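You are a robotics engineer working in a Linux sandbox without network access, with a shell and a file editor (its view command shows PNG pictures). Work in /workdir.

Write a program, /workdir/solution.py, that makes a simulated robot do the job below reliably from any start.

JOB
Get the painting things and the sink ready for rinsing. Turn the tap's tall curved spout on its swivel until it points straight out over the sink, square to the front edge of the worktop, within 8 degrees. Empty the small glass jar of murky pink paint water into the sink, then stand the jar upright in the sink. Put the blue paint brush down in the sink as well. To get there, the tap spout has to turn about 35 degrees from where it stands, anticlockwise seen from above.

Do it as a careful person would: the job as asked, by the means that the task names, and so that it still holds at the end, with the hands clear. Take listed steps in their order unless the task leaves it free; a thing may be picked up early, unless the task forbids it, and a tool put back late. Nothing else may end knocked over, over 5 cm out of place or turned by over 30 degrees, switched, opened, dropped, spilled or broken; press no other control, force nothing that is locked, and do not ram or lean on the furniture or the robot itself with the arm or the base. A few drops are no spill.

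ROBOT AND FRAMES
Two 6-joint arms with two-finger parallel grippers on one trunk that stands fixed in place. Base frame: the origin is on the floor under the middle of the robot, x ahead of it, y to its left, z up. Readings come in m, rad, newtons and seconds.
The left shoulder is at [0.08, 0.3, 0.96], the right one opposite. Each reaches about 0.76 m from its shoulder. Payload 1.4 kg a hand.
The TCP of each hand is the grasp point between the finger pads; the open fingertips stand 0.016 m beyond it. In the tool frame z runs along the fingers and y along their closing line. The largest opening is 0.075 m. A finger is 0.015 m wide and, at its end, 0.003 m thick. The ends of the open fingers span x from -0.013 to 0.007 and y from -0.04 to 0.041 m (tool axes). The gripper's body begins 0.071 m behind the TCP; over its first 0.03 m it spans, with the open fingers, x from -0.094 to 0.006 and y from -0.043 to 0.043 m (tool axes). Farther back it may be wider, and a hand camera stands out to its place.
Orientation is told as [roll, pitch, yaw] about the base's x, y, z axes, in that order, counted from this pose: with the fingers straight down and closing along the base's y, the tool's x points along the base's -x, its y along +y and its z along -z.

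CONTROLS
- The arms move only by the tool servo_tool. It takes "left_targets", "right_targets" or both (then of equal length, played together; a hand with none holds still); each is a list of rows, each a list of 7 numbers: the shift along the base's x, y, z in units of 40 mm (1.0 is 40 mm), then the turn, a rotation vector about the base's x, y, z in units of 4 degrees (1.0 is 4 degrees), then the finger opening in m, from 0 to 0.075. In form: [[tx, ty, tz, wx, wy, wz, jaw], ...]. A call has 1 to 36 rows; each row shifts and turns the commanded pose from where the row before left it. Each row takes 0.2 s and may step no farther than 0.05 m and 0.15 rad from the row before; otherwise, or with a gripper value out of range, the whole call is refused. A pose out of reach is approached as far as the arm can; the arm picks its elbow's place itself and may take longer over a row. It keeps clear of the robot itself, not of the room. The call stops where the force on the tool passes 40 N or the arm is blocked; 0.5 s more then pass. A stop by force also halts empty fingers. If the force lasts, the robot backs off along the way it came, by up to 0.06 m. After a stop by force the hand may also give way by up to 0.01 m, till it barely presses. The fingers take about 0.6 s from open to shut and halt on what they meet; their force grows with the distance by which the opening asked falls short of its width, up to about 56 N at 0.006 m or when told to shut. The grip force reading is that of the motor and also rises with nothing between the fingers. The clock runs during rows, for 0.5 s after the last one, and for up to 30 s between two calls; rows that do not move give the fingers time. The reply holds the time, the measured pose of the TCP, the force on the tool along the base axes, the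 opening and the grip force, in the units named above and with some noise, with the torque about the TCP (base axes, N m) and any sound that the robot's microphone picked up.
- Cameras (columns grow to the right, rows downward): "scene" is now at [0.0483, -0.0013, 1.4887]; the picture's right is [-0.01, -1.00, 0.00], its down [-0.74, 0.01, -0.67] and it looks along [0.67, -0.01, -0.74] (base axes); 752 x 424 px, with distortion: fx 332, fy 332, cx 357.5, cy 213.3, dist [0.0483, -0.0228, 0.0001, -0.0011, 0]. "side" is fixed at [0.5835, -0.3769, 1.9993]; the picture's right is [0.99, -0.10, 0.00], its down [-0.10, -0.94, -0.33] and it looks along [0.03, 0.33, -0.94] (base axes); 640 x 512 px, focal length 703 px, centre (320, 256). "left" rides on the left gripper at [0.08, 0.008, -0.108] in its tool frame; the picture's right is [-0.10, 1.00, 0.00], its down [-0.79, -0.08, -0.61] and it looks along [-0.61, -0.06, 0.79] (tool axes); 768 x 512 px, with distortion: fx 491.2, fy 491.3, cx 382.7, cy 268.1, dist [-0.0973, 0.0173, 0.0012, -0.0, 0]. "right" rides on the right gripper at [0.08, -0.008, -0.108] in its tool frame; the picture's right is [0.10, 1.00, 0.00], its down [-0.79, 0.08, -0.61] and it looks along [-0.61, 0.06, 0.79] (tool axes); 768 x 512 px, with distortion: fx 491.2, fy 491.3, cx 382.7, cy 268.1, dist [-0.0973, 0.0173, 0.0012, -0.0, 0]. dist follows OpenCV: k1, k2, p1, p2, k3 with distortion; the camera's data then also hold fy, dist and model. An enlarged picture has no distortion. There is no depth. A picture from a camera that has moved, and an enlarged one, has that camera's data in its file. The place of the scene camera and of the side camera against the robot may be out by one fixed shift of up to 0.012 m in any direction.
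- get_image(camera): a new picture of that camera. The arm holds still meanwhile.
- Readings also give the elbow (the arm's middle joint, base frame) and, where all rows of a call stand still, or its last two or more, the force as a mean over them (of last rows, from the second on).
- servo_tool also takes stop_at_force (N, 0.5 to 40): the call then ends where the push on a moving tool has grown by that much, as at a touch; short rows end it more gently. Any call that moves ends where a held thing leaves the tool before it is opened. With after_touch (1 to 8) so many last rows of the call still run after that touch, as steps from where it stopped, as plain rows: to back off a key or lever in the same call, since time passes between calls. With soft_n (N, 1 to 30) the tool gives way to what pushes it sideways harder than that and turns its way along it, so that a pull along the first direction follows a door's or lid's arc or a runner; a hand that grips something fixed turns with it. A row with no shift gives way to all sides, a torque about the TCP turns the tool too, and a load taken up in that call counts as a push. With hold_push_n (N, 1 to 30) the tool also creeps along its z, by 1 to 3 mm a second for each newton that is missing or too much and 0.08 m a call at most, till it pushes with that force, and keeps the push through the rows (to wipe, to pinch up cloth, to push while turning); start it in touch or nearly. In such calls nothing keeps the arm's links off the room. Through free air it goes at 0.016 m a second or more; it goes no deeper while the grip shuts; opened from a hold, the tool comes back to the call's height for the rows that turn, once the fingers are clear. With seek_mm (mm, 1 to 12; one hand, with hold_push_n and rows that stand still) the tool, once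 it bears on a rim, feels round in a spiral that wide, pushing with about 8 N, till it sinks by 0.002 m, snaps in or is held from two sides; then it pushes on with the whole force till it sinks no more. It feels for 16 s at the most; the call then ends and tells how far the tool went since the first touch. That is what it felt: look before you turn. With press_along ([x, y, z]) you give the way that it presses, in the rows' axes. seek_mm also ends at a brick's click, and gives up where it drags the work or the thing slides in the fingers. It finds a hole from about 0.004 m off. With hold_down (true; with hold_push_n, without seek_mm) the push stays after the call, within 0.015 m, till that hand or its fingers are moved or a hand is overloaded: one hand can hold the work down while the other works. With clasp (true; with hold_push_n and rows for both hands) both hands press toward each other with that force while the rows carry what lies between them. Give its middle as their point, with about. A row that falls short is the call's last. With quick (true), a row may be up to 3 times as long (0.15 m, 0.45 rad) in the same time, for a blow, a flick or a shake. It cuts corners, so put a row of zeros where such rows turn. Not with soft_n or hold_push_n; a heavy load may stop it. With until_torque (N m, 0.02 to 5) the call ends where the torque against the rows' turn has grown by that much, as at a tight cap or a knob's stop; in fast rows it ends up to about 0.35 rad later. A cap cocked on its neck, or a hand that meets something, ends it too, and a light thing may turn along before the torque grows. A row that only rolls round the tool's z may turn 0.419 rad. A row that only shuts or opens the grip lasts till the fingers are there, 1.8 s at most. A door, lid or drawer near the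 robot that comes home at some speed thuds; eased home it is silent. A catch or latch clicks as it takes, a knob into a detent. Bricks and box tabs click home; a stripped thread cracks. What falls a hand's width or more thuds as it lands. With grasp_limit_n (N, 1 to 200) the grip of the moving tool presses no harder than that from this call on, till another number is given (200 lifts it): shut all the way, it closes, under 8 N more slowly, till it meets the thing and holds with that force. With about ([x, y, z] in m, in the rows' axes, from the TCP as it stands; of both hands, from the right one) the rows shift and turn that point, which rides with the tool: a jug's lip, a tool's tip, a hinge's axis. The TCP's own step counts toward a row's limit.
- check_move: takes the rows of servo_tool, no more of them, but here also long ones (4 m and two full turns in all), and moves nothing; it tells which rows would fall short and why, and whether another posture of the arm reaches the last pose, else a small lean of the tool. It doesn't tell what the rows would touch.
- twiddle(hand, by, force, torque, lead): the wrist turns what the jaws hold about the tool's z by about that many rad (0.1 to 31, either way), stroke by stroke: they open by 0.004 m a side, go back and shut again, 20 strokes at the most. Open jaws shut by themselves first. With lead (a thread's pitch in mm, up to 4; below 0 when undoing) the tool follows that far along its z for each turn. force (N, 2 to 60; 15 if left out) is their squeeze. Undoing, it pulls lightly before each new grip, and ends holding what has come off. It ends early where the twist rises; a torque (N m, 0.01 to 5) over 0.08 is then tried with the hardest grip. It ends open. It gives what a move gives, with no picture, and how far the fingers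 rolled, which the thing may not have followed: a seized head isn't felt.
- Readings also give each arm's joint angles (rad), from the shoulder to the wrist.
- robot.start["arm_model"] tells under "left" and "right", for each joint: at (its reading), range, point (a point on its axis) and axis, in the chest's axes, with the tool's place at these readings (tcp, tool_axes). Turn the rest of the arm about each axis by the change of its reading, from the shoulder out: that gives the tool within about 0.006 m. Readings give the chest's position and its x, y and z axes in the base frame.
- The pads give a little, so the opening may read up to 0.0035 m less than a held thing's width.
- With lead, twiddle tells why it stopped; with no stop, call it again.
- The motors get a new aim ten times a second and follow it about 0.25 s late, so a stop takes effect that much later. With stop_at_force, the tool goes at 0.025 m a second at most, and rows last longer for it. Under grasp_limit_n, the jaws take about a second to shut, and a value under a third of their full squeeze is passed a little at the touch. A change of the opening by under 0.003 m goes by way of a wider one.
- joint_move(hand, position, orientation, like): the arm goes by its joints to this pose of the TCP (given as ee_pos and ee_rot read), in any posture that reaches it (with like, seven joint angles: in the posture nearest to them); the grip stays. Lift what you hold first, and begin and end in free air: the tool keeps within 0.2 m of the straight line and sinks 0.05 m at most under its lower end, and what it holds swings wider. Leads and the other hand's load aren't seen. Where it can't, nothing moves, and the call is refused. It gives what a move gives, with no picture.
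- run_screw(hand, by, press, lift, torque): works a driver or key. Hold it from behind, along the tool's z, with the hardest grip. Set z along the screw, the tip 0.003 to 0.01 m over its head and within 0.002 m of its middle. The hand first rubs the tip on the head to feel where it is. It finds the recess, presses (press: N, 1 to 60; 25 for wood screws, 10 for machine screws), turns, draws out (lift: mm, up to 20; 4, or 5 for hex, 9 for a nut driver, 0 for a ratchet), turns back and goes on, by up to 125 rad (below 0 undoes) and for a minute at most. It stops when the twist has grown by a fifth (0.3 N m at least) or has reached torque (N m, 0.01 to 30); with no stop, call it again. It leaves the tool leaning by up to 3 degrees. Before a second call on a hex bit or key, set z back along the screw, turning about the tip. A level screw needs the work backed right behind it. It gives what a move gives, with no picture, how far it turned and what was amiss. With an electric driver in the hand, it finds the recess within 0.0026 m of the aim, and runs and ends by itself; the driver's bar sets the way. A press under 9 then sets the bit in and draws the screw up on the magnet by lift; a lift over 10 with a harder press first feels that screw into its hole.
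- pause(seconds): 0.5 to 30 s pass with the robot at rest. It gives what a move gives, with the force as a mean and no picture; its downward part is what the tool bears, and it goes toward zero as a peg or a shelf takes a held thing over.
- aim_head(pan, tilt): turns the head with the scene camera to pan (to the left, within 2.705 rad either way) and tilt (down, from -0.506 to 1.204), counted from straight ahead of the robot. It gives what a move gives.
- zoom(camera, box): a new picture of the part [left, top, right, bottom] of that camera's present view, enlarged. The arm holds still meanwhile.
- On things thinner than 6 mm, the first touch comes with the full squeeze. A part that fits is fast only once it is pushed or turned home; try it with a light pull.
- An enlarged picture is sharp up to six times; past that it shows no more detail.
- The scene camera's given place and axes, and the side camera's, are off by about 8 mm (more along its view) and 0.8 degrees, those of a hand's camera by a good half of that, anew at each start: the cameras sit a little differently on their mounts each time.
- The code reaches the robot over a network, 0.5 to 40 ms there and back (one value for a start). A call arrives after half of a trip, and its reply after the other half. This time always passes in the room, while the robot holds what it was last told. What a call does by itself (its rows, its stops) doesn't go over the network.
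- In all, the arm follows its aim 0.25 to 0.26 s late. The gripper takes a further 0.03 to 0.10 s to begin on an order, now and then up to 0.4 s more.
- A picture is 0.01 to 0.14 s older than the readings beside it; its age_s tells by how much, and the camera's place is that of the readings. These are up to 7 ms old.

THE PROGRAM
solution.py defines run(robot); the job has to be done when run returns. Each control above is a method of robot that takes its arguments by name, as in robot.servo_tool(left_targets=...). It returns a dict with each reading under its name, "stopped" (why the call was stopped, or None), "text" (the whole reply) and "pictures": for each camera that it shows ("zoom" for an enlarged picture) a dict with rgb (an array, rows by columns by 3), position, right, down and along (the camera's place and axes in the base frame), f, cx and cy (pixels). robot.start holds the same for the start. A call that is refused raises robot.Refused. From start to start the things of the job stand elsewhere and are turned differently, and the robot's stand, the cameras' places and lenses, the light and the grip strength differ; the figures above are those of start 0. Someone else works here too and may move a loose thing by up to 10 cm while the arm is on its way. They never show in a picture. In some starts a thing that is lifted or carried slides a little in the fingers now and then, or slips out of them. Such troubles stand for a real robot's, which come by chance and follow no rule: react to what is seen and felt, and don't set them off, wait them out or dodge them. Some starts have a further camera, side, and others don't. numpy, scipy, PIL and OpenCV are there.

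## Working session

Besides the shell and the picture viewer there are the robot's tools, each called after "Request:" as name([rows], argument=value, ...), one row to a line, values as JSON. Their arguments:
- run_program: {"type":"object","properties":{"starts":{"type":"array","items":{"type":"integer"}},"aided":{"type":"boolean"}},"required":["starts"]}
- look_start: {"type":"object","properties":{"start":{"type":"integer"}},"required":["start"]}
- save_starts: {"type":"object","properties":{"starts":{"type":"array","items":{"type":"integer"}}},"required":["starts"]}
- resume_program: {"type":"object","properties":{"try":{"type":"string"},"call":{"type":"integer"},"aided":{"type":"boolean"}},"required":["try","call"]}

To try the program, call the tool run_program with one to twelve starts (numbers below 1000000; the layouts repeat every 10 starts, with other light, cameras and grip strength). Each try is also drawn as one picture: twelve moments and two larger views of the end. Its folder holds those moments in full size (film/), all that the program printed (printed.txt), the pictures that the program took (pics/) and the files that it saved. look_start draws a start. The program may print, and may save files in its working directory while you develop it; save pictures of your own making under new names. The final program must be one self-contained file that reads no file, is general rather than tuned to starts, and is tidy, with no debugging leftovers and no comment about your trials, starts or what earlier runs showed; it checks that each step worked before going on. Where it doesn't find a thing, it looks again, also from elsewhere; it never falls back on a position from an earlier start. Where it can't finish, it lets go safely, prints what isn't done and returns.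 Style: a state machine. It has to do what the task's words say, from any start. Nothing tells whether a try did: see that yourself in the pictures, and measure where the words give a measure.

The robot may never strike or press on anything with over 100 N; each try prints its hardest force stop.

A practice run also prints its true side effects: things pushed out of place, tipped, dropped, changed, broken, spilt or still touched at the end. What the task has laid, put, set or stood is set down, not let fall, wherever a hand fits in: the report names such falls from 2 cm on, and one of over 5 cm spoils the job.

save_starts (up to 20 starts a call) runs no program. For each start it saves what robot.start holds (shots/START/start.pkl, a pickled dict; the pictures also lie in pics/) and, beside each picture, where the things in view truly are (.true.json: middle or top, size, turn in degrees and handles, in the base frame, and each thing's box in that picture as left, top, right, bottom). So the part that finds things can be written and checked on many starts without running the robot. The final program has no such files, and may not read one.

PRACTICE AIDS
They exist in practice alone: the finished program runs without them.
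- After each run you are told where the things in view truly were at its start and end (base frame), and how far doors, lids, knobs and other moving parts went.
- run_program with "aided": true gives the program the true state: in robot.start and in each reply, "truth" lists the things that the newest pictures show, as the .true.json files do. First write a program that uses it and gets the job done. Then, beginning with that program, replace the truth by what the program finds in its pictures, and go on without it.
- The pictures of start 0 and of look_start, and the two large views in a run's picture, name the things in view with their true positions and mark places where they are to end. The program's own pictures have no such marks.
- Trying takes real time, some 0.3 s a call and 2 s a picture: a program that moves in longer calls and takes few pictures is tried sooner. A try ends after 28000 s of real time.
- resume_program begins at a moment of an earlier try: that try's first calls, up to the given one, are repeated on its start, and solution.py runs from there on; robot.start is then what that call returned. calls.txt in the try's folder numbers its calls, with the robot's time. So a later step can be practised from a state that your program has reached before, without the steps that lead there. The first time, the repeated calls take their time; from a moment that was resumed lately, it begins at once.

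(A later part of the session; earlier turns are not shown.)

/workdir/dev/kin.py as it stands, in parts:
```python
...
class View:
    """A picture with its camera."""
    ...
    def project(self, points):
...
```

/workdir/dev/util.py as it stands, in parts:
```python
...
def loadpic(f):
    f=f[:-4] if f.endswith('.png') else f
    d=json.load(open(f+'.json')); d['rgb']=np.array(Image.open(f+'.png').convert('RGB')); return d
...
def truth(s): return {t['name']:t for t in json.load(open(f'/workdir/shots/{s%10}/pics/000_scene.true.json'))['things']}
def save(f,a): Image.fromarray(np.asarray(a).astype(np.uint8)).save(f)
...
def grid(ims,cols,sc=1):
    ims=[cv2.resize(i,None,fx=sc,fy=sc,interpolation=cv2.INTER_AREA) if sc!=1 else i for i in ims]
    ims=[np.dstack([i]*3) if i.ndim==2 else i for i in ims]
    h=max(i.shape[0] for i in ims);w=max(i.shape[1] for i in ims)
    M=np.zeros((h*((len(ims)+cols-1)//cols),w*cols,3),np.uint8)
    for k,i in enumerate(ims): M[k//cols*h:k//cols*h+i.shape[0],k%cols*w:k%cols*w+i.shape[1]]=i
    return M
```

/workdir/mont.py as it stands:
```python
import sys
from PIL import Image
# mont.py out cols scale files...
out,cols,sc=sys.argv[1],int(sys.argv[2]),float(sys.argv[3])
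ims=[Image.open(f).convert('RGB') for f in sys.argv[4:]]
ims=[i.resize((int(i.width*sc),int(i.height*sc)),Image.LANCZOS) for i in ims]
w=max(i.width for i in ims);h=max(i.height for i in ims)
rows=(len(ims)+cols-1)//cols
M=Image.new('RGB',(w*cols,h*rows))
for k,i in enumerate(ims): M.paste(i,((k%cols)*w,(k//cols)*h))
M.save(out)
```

Request:
run_program(starts=[0,1,4], aided=true)

```text
start 0: the program ran to its end; ended at 55 s after 60 calls; force stops 0; side effects: none; picture: runs/003_start0/film.png
truly, at the start (base frame, m): tap spout middle [0.848, -0.155, 1.182], turned to -35.0 degrees (shut 0.0, open 60.0); rinse jar middle [0.409, -0.11, 0.958], turned 170.0 degrees; sink bowl middle [0.679, -0.2, 0.752], turned -90.0 degrees; sink bowl inside top [0.677, -0.2, 0.74], turned -90.0 degrees; blue wash brush middle [0.404, 0.121, 0.914], turned -69.0 degrees; mug middle [0.6, 0.391, 0.957], turned -60.0 degrees; cupboard door middle [0.411, 0.528, 0.515], turned to 0.0 degrees (shut 0.0, open 94.0)
truly, at the end (base frame, m): tap spout middle [0.848, -0.155, 1.182], turned to -35.0 degrees (shut 0.0, open 60.0); rinse jar middle [0.409, -0.11, 0.958], turned 170.0 degrees; sink bowl middle [0.679, -0.2, 0.752], turned -90.0 degrees; sink bowl inside top [0.677, -0.2, 0.74], turned -90.0 degrees; blue wash brush middle [0.404, 0.121, 0.914], turned -69.0 degrees; tap lever middle [0.912, -0.26, 0.982], turned to 0.0 degrees (shut 0.0, open 40.0)
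truly, parts that move: tap spout turns from 0 (shut) to 60 (open) degrees: -35 at the start, -35 to -35 on the way, -35 at the end; cupboard door turns from 0 (shut) to 94 (open) degrees: 0 at the start, 0 to 0 on the way, 0 at the end; tap lever turns from 0 (shut) to 40 (open) degrees: 0 at the start, 0 to 0 on the way, 0 at the end
-1.197]
right_ft_force: [1.3, -0.6, 2.3]
right_moment: [0.0, 0.08, -0.04]
right_finger_gap: 0.0751
right_gripper_force: 0.1
right_joint angles: [-0.002, -0.084, 0.0, 1.803, -0.145, 1.571, 0.005]
right_elbow: [0.0592, -0.3003, 1.2231]
right joints allow a turn about the tool's z of: [1.92, -1.92]
chest position: [-0.0001, 0.0001, 0.9599]
chest axes: [[1.0, 0.0, 0.0], [0.0, 1.0, 0.0], [0.0, 0.0, 1.0]]
head pan, tilt: [-0.307, 0.75]
 right t 53.3 cmd [ 0.55 -0.3   1.2 ] err mm [-1.1987  0.9867  5.1987] deg [-0.4 -0.3 -0.1] F [ 0.1 -0.3  3.7] gap 0.0751 None []
t: 53.3
left_ee_pos: [0.1746, 0.4451, 1.098]
left_ee_rot: [0.003, -0.735, 0.897]
left_ft_force: [0.5, 0.0, 0.8]
left_moment: [-0.01, 0.01, -0.01]
left_finger_gap: 0.075
left_gripper_force: 0.2
left_joint angles: [-0.901, -0.702, 0.0, 1.904, 1.206, 1.571, -0.003]
left_elbow: [-0.0302, 0.1824, 1.1628]
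right_ee_pos: [0.5488, -0.299, 1.2052]
right_ee_rot: [1.576, -0.007, -1.572]
right_ft_force: [0.1, -0.3, 3.7]
right_moment: [-0.01, 0.16, 0.01]
right_finger_gap: 0.0751
right_gripper_force: 0.0
right_joint angles: [-0.133, -0.077, 0.0, 1.963, -0.321, 1.44, 1.564]
right_elbow: [0.0618, -0.2992, 1.2228]
right joints allow a turn about the tool's z of: [0.349, -3.491]
chest position: [-0.0001, 0.0001, 0.9599]
chest axes: [[1.0, 0.0, 0.0], [0.0, 1.0, 0.0], [0.0, 0.0, 1.0]]
head pan, tilt: [-0.307, 0.75]
 right t 54.5 cmd [ 0.55 -0.3   1.2 ] err mm [-0.9987  0.1867  5.1987] deg [-0.4 -0.4 -0.1] F [0.  0.3 2.2] gap 0.0 None []
 right t 55.2 cmd [ 0.55 -0.3   1.2 ] err mm [-0.9987  0.1867  5.0987] deg [-0.4 -0.4 -0.1] F [-1.3  0.8  0.8] gap 0.0 None []
t: 55.2
left_ee_pos: [0.1746, 0.4451, 1.098]
left_ee_rot: [0.003, -0.735, 0.897]
left_ft_force: [0.1, 0.3, 0.5]
left_mean force: [0.56, -0.43, 0.75]
left_moment: [-0.01, 0.03, 0.01]
left_finger_gap: 0.075
left_gripper_force: 0.0
left_joint angles: [-0.901, -0.702, 0.0, 1.904, 1.206, 1.571, -0.003]
left_elbow: [-0.0302, 0.1824, 1.1628]
right_ee_pos: [0.549, -0.2998, 1.2051]
right_ee_rot: [1.578, -0.007, -1.573]
right_ft_force: [-1.3, 0.8, 0.8]
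right_mean force: [-0.32, 0.43, 1.5]
right_moment: [-0.02, 0.03, -0.02]
right_finger_gap: 0.0
right_gripper_force: 41.5
right_joint angles: [-0.134, -0.077, 0.0, 1.965, -0.325, 1.438, 1.566]
right_elbow: [0.0618, -0.2992, 1.2228]
right joints allow a turn about the tool's z of: [0.349, -3.491]
chest position: [-0.0001, 0.0001, 0.9599]
chest axes: [[1.0, 0.0, 0.0], [0.0, 1.0, 0.0], [0.0, 0.0, 1.0]]
head pan, tilt: [-0.307, 0.75]

start 1: the program ran to its end; ended at 21 s after 16 calls; force stops 0; side effects: none; picture: runs/003_start1/film.png
truly, at the start (base frame, m): tap spout middle [0.798, -0.255, 1.182], turned to -35.0 degrees (shut 0.0, open 60.0); rinse jar middle [0.352, -0.273, 0.958], turned -169.0 degrees; sink bowl middle [0.629, -0.3, 0.752], turned -90.0 degrees; sink bowl inside top [0.627, -0.3, 0.74], turned -90.0 degrees; blue wash brush middle [0.451, -0.015, 0.914], turned -3.0 degrees; mug middle [0.55, 0.288, 0.957], turned -60.0 degrees; tap lever middle [0.862, -0.36, 0.982], turned to 0.0 degrees (shut 0.0, open 40.0); plug middle [0.856, -0.11, 0.926], turned -90.0 degrees; water jug middle [0.65, 0.438, 1.015], turned -90.0 degrees
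truly, at the end (base frame, m): tap spout middle [0.798, -0.255, 1.182], turned to -35.0 degrees (shut 0.0, open 60.0); rinse jar middle [0.352, -0.273, 0.958], turned -169.0 degrees; sink bowl middle [0.629, -0.3, 0.752], turned -90.0 degrees; sink bowl inside top [0.627, -0.3, 0.74], turned -90.0 degrees; blue wash brush middle [0.451, -0.015, 0.914], turned -3.0 degrees; mug middle [0.55, 0.288, 0.957], turned -60.0 degrees
truly, parts that move: tap spout turns from 0 (shut) to 60 (open) degrees: -35 at the start, -35 to -35 on the way, -35 at the end; tap lever turns from 0 (shut) to 40 (open) degrees: 0 at the start, 0 to 0 on the way, 0 at the end
 left t 0.8 cmd [0.2377 0.4639 1.035 ] err mm [ 0.   0.1 -0.4] deg [0. 0. 0.] F [-0.2  0.1 -0.3] gap 0.0749 None []
 left t 1.7 cmd [0.2377 0.4639 1.12  ] err mm [  1.    0.7 -65.5] deg [ 0.5 18.6  0.4] F [ 0.4 -0.9 -1.6] gap 0.0749 None [('left hand out of reach, approached as far as the arm can', 'row 2 (row 2: joint 4 at its end (1 is at the shoulder); short by 0.01 m and 0.035 rad)')]
 left t 7.8 cmd [0.1759 0.446  1.0996] err mm [  0.5831  -0.4852 -60.3631] deg [-13.7  11.7  -0.2] F [ 1.5 -0.7  3.3] gap 0.0749 None []
 right t 8.5 cmd [ 0.5183 -0.3008  0.8964] err mm [ 9.4 -0.3  4.7] deg [-0. -3. -0.] F [-13.4   0.8  -2.4] gap 0.0748 None []
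 right t 10.0 cmd [ 0.56   -0.3008  1.    ] err mm [-0.6  0.5 -6.3] deg [-0.   1.1  0.2] F [-3.   0.7 -3.4] gap 0.0748 None []
 right t 11.8 cmd [ 0.55   -0.3008  1.15  ] err mm [ 1.   0.9 -2.9] deg [-0.1  0.3  0.2] F [ 5.5 -0.5  5. ] gap 0.0748 None []
 right t 19.5 cmd [ 0.1759 -0.446   1.0997] err mm [ 1.0591  0.0046 -0.5722] deg [0.1 0.2 0.3] F [2.2 0.2 3.3] gap 0.0748 None []

start 4: the program ran to its end; ended at 18 s after 15 calls; force stops 0; side effects: none; picture: runs/003_start4/film.png
truly, at the start (base frame, m): tap spout middle [0.848, 0.045, 1.182], turned to -35.0 degrees (shut 0.0, open 60.0); rinse jar middle [0.401, 0.133, 0.958], turned 176.0 degrees; sink bowl middle [0.679, 0.0, 0.752], turned -90.0 degrees; sink bowl inside top [0.677, 0.0, 0.74], turned -90.0 degrees; blue wash brush middle [0.526, 0.372, 0.914], turned 18.0 degrees
truly, at the end (base frame, m): tap spout middle [0.848, 0.045, 1.182], turned to -35.0 degrees (shut 0.0, open 60.0); rinse jar middle [0.401, 0.133, 0.958], turned 176.0 degrees; sink bowl middle [0.679, 0.0, 0.752], turned -90.0 degrees; sink bowl inside top [0.677, 0.0, 0.74], turned -90.0 degrees; blue wash brush middle [0.526, 0.372, 0.914], turned 18.0 degrees
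truly, parts that move: tap spout turns from 0 (shut) to 60 (open) degrees: -35 at the start, -35 to -35 on the way, -35 at the end
 left t 1.8 cmd [0.3066 0.2978 1.035 ] err mm [-1.5 -0.1 -2.2] deg [0.  0.3 0. ] F [-3.1 -0.5 -3.1] gap 0.0748 None []
 left t 3.3 cmd [0.3066 0.2978 1.12  ] err mm [-0.7  0.  -2.8] deg [-0.1  1.3 -0.2] F [-0.3 -0.5 -1.8] gap 0.0748 None []
 left t 8.4 cmd [0.1759 0.4458 1.0996] err mm [0.2674 0.4535 0.8306] deg [-0.1  0.4 -0.3] F [0.8 0.3 3.5] gap 0.0748 None []
 right t 10.1 cmd [ 0.3049 -0.3001  1.035 ] err mm [-1.3  0.2 -2.4] deg [ 0.  -0.3 -0. ] F [-3.9 -0.1 -2.7] gap 0.0749 None []
 right t 11.6 cmd [ 0.3049 -0.3001  1.12  ] err mm [-1.3  0.6 -2.2] deg [0.1 1.1 0.2] F [2.5 0.9 2.9] gap 0.0749 None []
 right t 16.7 cmd [ 0.1759 -0.4461  1.0996] err mm [-0.7411 -0.3031  0.6288] deg [ 0.1  0.4 -0.1] F [1.9 2.4 3. ] gap 0.0749 None []
```

```bash
cd /workdir; grep -E "cmd" runs/003_start0/printed.txt | cut -c1-130 | awk 'NR>6'; ls runs/003_start0/pics/*.png | xargs -n1 basename | tr '\n' ' '
```

```text
 right t 24.4 cmd [ 0.55 -0.3   1.2 ] err mm [-3.7987 -4.6133 -1.9013] deg [ 0.3  0.4 -0.6] F [-4.9  1.2 -5. ] gap 0.0751 None []
still right t 25.1 cmd [ 0.55 -0.3   1.2 ] err mm [-3.7987 -2.4133 -1.4013] deg [ 0.3  0.4 -0.2] F [-2.9 -0.3 -1. ] gap 0.0751 Non
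still right t 25.9 cmd [ 0.55 -0.3   1.2 ] err mm [-3.7987 -2.4133 -1.3013] deg [ 0.3  0.4 -0.2] F [-2.8 -1.  -1.7] gap 0.0751 Non
still right t 26.6 cmd [ 0.55 -0.3   1.2 ] err mm [-3.7987 -2.4133 -1.3013] deg [ 0.3  0.4 -0.2] F [-2.9 -1.4 -1.4] gap 0.0751 Non
y right t 27.3 cmd [ 0.55  -0.298  1.2  ] err mm [-3.7987 -2.9133 -1.2013] deg [ 0.3  0.4 -0.1] F [-3.4  0.  -2.1] gap 0.0751 None
y right t 28.0 cmd [ 0.55  -0.296  1.2  ] err mm [-3.1987 -2.4133 -2.0013] deg [0.3 0.5 0.1] F [-4.2 -0.7 -2.4] gap 0.0751 None []
y right t 28.7 cmd [ 0.55  -0.294  1.2  ] err mm [-3.0987 -2.3133 -1.5013] deg [0.3 0.4 0.1] F [-2.7 -0.4 -0.6] gap 0.0751 None []
y right t 29.4 cmd [ 0.55  -0.292  1.2  ] err mm [-2.5987 -2.2133 -1.9013] deg [0.3 0.5 0.2] F [-3.8 -1.  -2.5] gap 0.0751 None []
y right t 30.2 cmd [ 0.55 -0.29  1.2 ] err mm [-2.6987 -2.3133 -2.1013] deg [0.3 0.5 0.1] F [-3.4  0.4 -2.1] gap 0.0751 None []
y right t 30.9 cmd [ 0.55  -0.288  1.2  ] err mm [-2.4987 -2.1133 -1.9013] deg [0.3 0.4 0.1] F [-3.6 -0.5 -2.4] gap 0.0751 None []
y right t 31.6 cmd [ 0.55  -0.286  1.2  ] err mm [-2.2987 -1.8133 -0.9013] deg [0.3 0.4 0.1] F [-3.  -1.  -2.6] gap 0.0751 None []
y right t 32.3 cmd [ 0.55  -0.284  1.2  ] err mm [-1.8987 -2.8133 -1.2013] deg [0.3 0.4 0.1] F [-6.  -1.3 -3.3] gap 0.0751 None []
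-y right t 33.0 cmd [ 0.55  -0.286  1.2  ] err mm [-2.0987 -1.8133 -1.2013] deg [0.3 0.4 0.1] F [-2.6 -0.2 -1.1] gap 0.0751 None [
-y right t 33.8 cmd [ 0.55  -0.288  1.2  ] err mm [-1.7987 -0.4133 -1.7013] deg [ 0.3  0.4 -0. ] F [-3.3 -0.4 -2.8] gap 0.0751 Non
-y right t 34.5 cmd [ 0.55 -0.29  1.2 ] err mm [-1.5987  0.5867 -2.0013] deg [ 0.3  0.5 -0. ] F [-3.6  0.  -1.7] gap 0.0751 None [
-y right t 35.2 cmd [ 0.55  -0.292  1.2  ] err mm [-1.3987 -0.2133 -2.1013] deg [ 0.3  0.4 -0.1] F [-2.1  0.7 -0.3] gap 0.0751 Non
-y right t 35.9 cmd [ 0.55  -0.294  1.2  ] err mm [-1.4987  1.0867 -1.8013] deg [ 0.3  0.4 -0.1] F [-2.8  0.1 -2.3] gap 0.0751 Non
-y right t 36.6 cmd [ 0.55  -0.296  1.2  ] err mm [-1.7987  1.2867 -1.7013] deg [ 0.3  0.4 -0.1] F [-1.7  0.  -0.6] gap 0.0751 Non
-y right t 37.4 cmd [ 0.55  -0.298  1.2  ] err mm [-1.4987  0.9867 -1.7013] deg [0.3 0.4 0.1] F [-1.7  0.9 -0.9] gap 0.0751 None [
-y right t 38.1 cmd [ 0.55 -0.3   1.2 ] err mm [-1.4987  0.6867 -1.6013] deg [ 0.3  0.4 -0.1] F [-0.8  1.5 -1.4] gap 0.0751 None [
z right t 38.8 cmd [ 0.55  -0.3    1.202] err mm [-1.3987  0.4867 -3.3013] deg [ 0.3  0.4 -0.1] F [-3.4  1.2 -3. ] gap 0.0751 None
z right t 39.5 cmd [ 0.55  -0.3    1.204] err mm [-1.0987  0.0867 -2.5013] deg [ 0.3  0.1 -0.1] F [-2.3  0.9 -1.8] gap 0.0751 None
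z right t 40.2 cmd [ 0.55  -0.3    1.206] err mm [-1.1987 -0.1133 -1.2013] deg [ 0.3 -0.1 -0.1] F [-2.5  0.7 -1.9] gap 0.0751 None
z right t 40.9 cmd [ 0.55  -0.3    1.208] err mm [-1.3987 -0.6133 -0.9013] deg [ 0.3 -0.1 -0.1] F [-2.4  0.1 -2.8] gap 0.0751 None
z right t 41.7 cmd [ 0.55 -0.3   1.21] err mm [-1.7987 -0.5133 -1.4013] deg [ 0.3 -0.  -0.2] F [-1.9 -0.3 -2.5] gap 0.0751 None []
z right t 42.4 cmd [ 0.55  -0.3    1.212] err mm [-1.5987 -0.5133 -0.9013] deg [ 0.3 -0.1 -0.1] F [-2.1  0.7 -2.6] gap 0.0751 None
z right t 43.1 cmd [ 0.55  -0.3    1.214] err mm [-1.3987 -0.6133 -0.7013] deg [ 0.3 -0.2 -0.1] F [-2.6  0.  -2.4] gap 0.0751 None
z right t 43.8 cmd [ 0.55  -0.3    1.216] err mm [-1.4987  0.3867 -0.6013] deg [ 0.3 -0.2  0.1] F [-3.4  0.  -3.1] gap 0.0751 None
-z right t 44.5 cmd [ 0.55  -0.3    1.214] err mm [-1.4987 -0.0133  1.2987] deg [ 0.3 -0.2  0.1] F [-2.5 -0.2 -0.9] gap 0.0751 Non
-z right t 45.2 cmd [ 0.55  -0.3    1.212] err mm [-1.4987  0.3867  3.1987] deg [ 0.3 -0.2 -0. ] F [-1.2 -0.3  0.8] gap 0.0751 Non
-z right t 46.0 cmd [ 0.55 -0.3   1.21] err mm [-1.8987 -0.2133  4.2987] deg [ 0.3 -0.2 -0.1] F [0.1 0.3 0.7] gap 0.0751 None []
-z right t 46.7 cmd [ 0.55  -0.3    1.208] err mm [-1.4987  0.1867  3.7987] deg [ 0.2 -0.1 -0. ] F [-0.5  0.2  1.6] gap 0.0751 Non
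-z right t 47.4 cmd [ 0.55  -0.3    1.206] err mm [-1.2987 -0.2133  4.0987] deg [ 0.3 -0.1 -0. ] F [ 0.4 -0.8  2.3] gap 0.0751 Non
-z right t 48.1 cmd [ 0.55  -0.3    1.204] err mm [-1.0987  0.2867  3.3987] deg [ 0.3 -0.1 -0. ] F [3.  0.9 4.1] gap 0.0751 None [
-z right t 48.8 cmd [ 0.55  -0.3    1.202] err mm [-0.9987 -0.2133  1.6987] deg [ 0.3  0.1 -0. ] F [ 1.2 -0.9  3.7] gap 0.0751 Non
-z right t 49.6 cmd [ 0.55 -0.3   1.2 ] err mm [-0.9987 -0.3133  1.9987] deg [ 0.3  0.1 -0.1] F [ 1.3 -0.6  2.3] gap 0.0751 None [
 right t 53.3 cmd [ 0.55 -0.3   1.2 ] err mm [-1.1987  0.9867  5.1987] deg [-0.4 -0.3 -0.1] F [ 0.1 -0.3  3.7] gap 0.0751 None []
 right t 54.5 cmd [ 0.55 -0.3   1.2 ] err mm [-0.9987  0.1867  5.1987] deg [-0.4 -0.4 -0.1] F [0.  0.3 2.2] gap 0.0 None []
 right t 55.2 cmd [ 0.55 -0.3   1.2 ] err mm [-0.9987  0.1867  5.0987] deg [-0.4 -0.4 -0.1] F [-1.3  0.8  0.8] gap 0.0 None []
000_left.png 000_right.png 000_scene.png 000_side.png 010_scene.png 011_zoom.png 012_zoom.png 013_zoom.png 014_side.png 015_zoom.png 016_zoom.png 017_zoom.png 060_zoom.png 061_right.png 063_zoom.png 064_right.png 065_scene.png 068_right.png 
```

```bash
cd /workdir; P=runs/003_start0/pics; python3 mont.py v/a.png 2 1 $P/010_scene.png $P/011_zoom.png $P/060_zoom.png $P/063_zoom.png $P/061_right.png $P/068_right.png
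```

```text
(no output)
```

View /workdir/v/a.png

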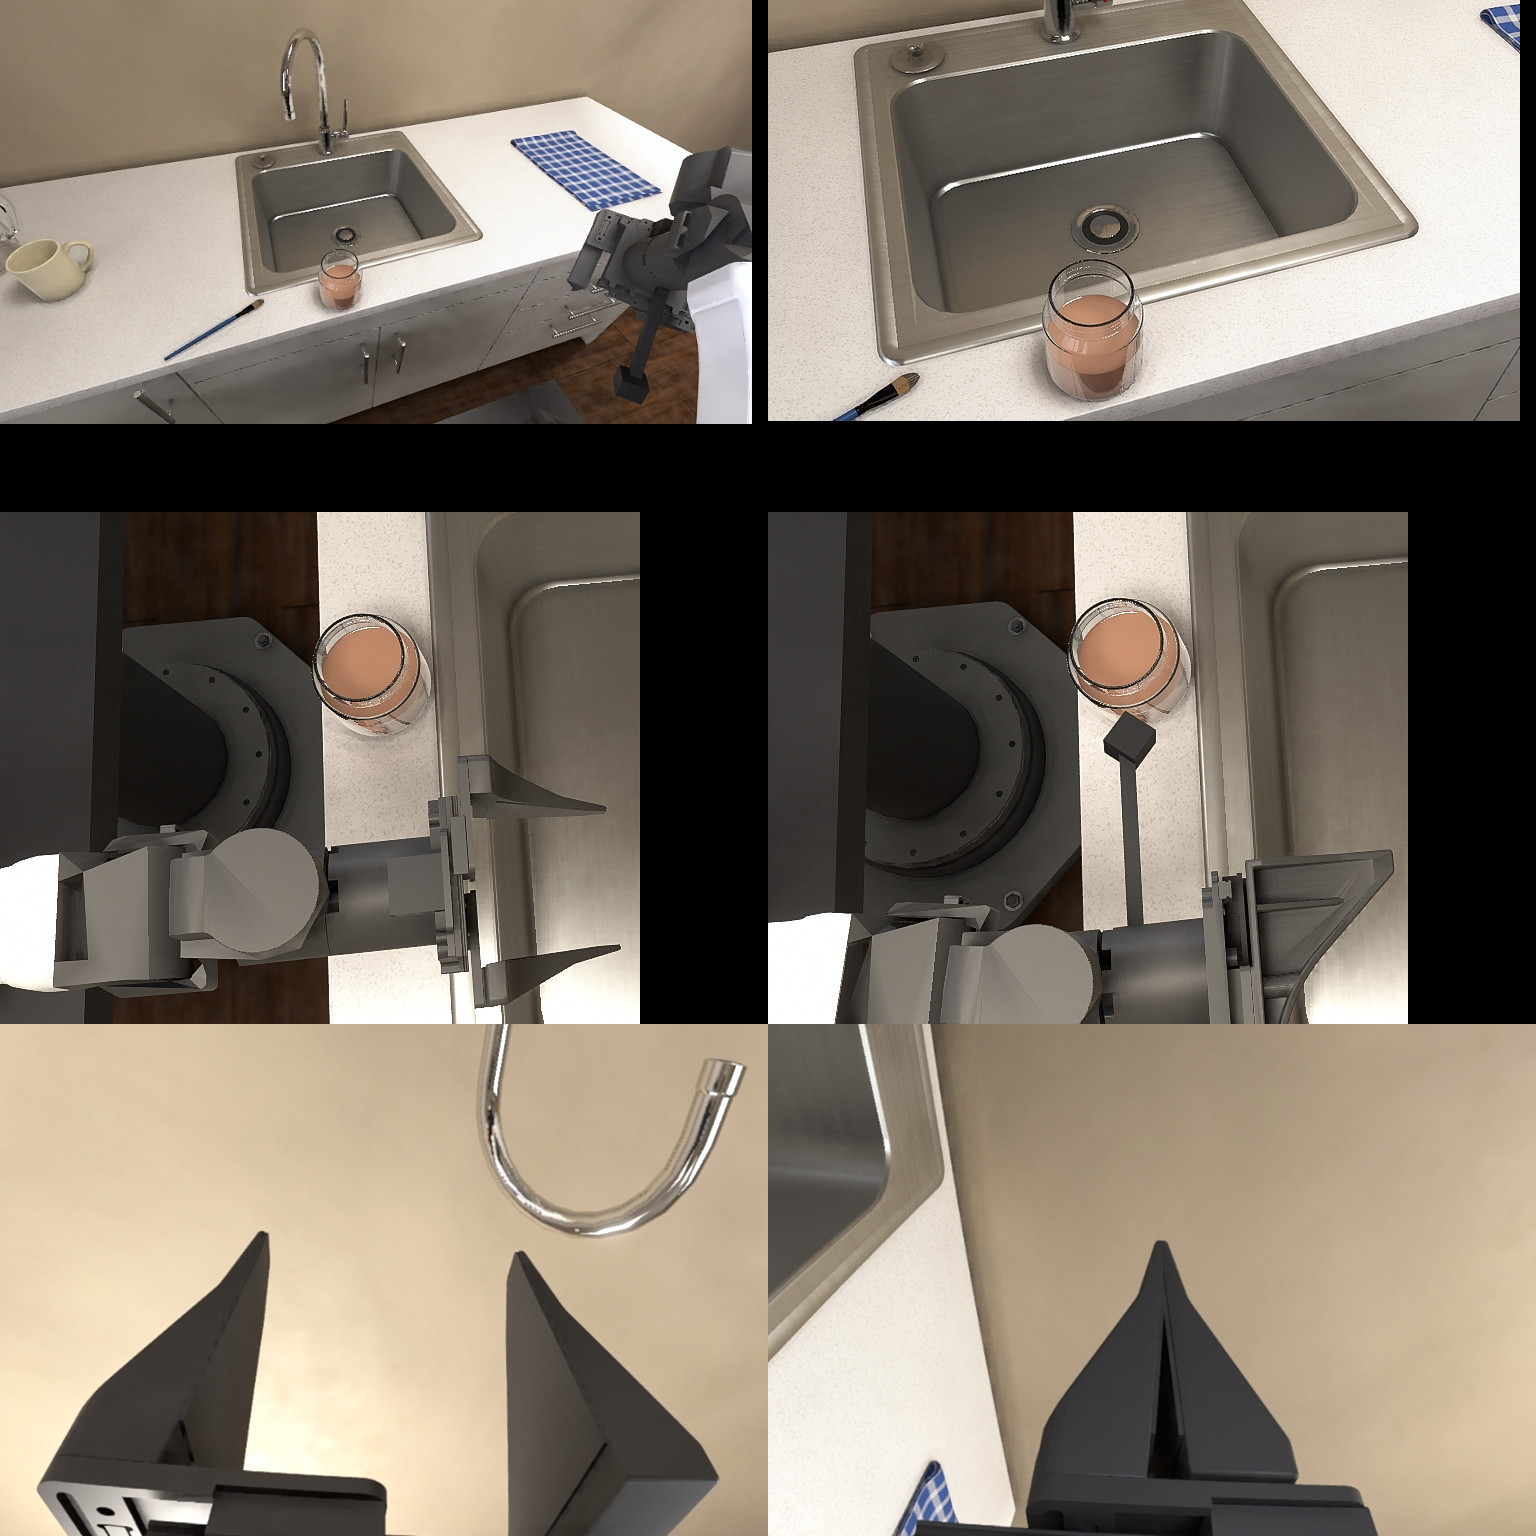

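```bash
cd /workdir/dev; cat > t2.py <<'E'
from kin import *; from util import *
import glob
ims=[]
for s,fs in ((0,['011_zoom','015_zoom']),(4,['009_zoom','013_zoom'])):
    print([f.split('/')[-1] for f in sorted(glob.glob(f'../runs/003_start{s}/pics/*.png'))])
    c=truth(s)['sink bowl inside']['top']
    for f in fs:
        v=View(loadpic(f'../runs/003_start{s}/pics/'+f))
        X,Y=np.meshgrid(np.arange(0.35,-0.35,-0.001),np.arange(0.35,-0.35,-0.001),indexing='ij')
        px=v.project(np.stack([X+c[0],Y+c[1],0*X+0.91],-1)).astype(np.float32)
        im=cv2.remap(v.rgb,px[...,0],px[...,1],cv2.INTER_LINEAR)
        for k in range(0,700,50): im[k,::4]=(255,0,0); im[::4,k]=(255,0,0)
        ims.append(im)
save('../v/a.png',grid(ims,2))
E
python3 t2.py
```

```text
['000_left.png', '000_right.png', '000_scene.png', '000_side.png', '010_scene.png', '011_zoom.png', '012_zoom.png', '013_zoom.png', '014_side.png', '015_zoom.png', '016_zoom.png', '017_zoom.png', '060_zoom.png', '061_right.png', '063_zoom.png', '064_right.png', '065_scene.png', '068_right.png']
['000_left.png', '000_right.png', '000_scene.png', '000_side.png', '010_scene.png', '011_zoom.png', '012_zoom.png', '013_zoom.png', '014_side.png', '015_zoom.png', '016_zoom.png', '017_zoom.png']Traceback (most recent call last):
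  File "/workdir/dev/t2.py", line 8, in <module>
    v=View(loadpic(f'../runs/003_start{s}/pics/'+f))
           ~~~~~~~^^^^^^^^^^^^^^^^^^^^^^^^^^^^^^^^^
  File "/workdir/dev/util.py", line 5, in loadpic
    d=json.load(open(f+'.json')); d['rgb']=np.array(Image.open(f+'.png').convert('RGB')); return d
                ~~~~^^^^^^^^^^^
FileNotFoundError: [Errno 2] No such file or directory: '../runs/003_start4/pics/009_zoom.json'
```

View /workdir/v/a.png

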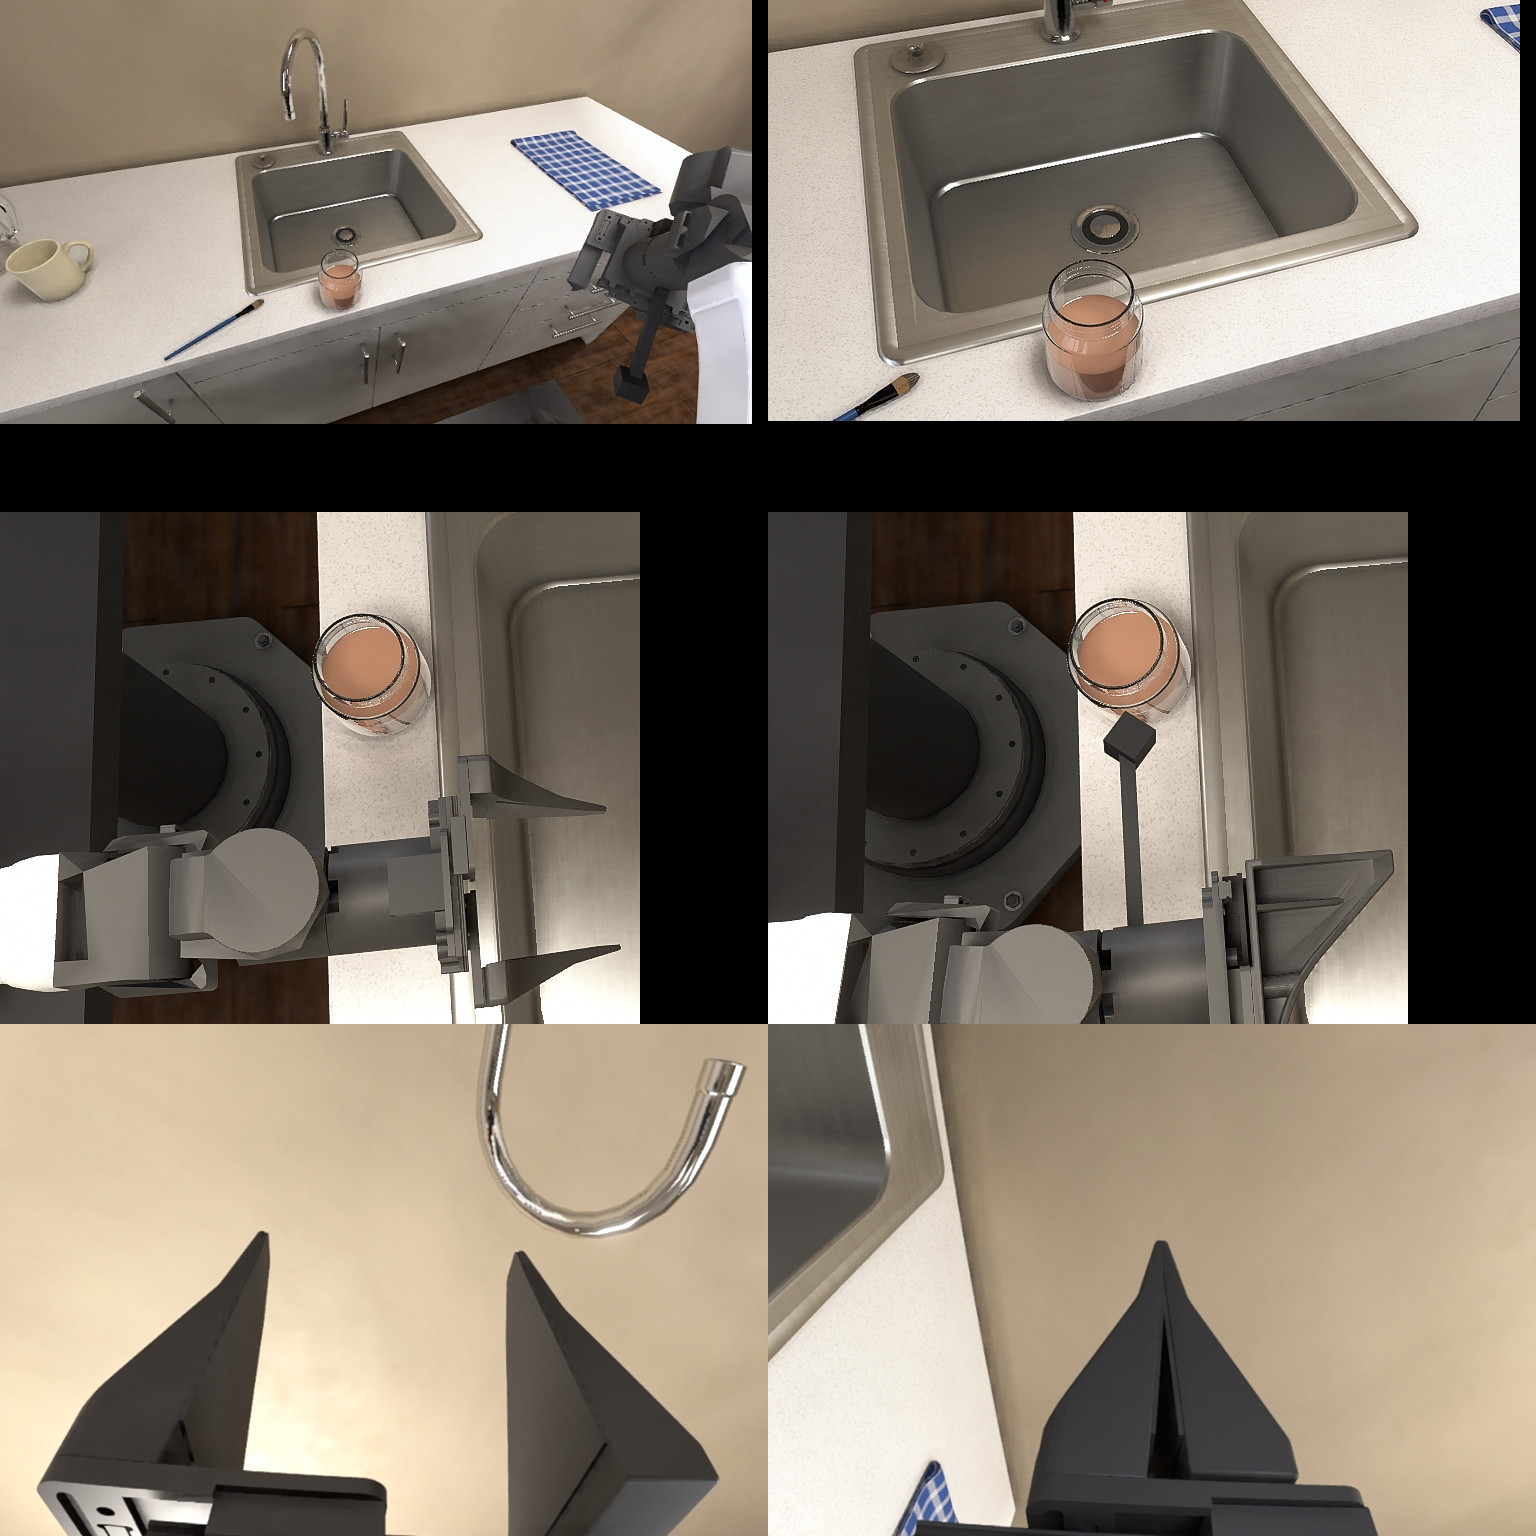

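```bash
cd /workdir/dev; sed -i "s/'009_zoom','013_zoom'/'010_scene','015_zoom'/; s/(0,\['011_zoom'/(0,['010_scene'/; /print/d" t2.py; python3 t2.py && echo ok
```

```text
ok
```

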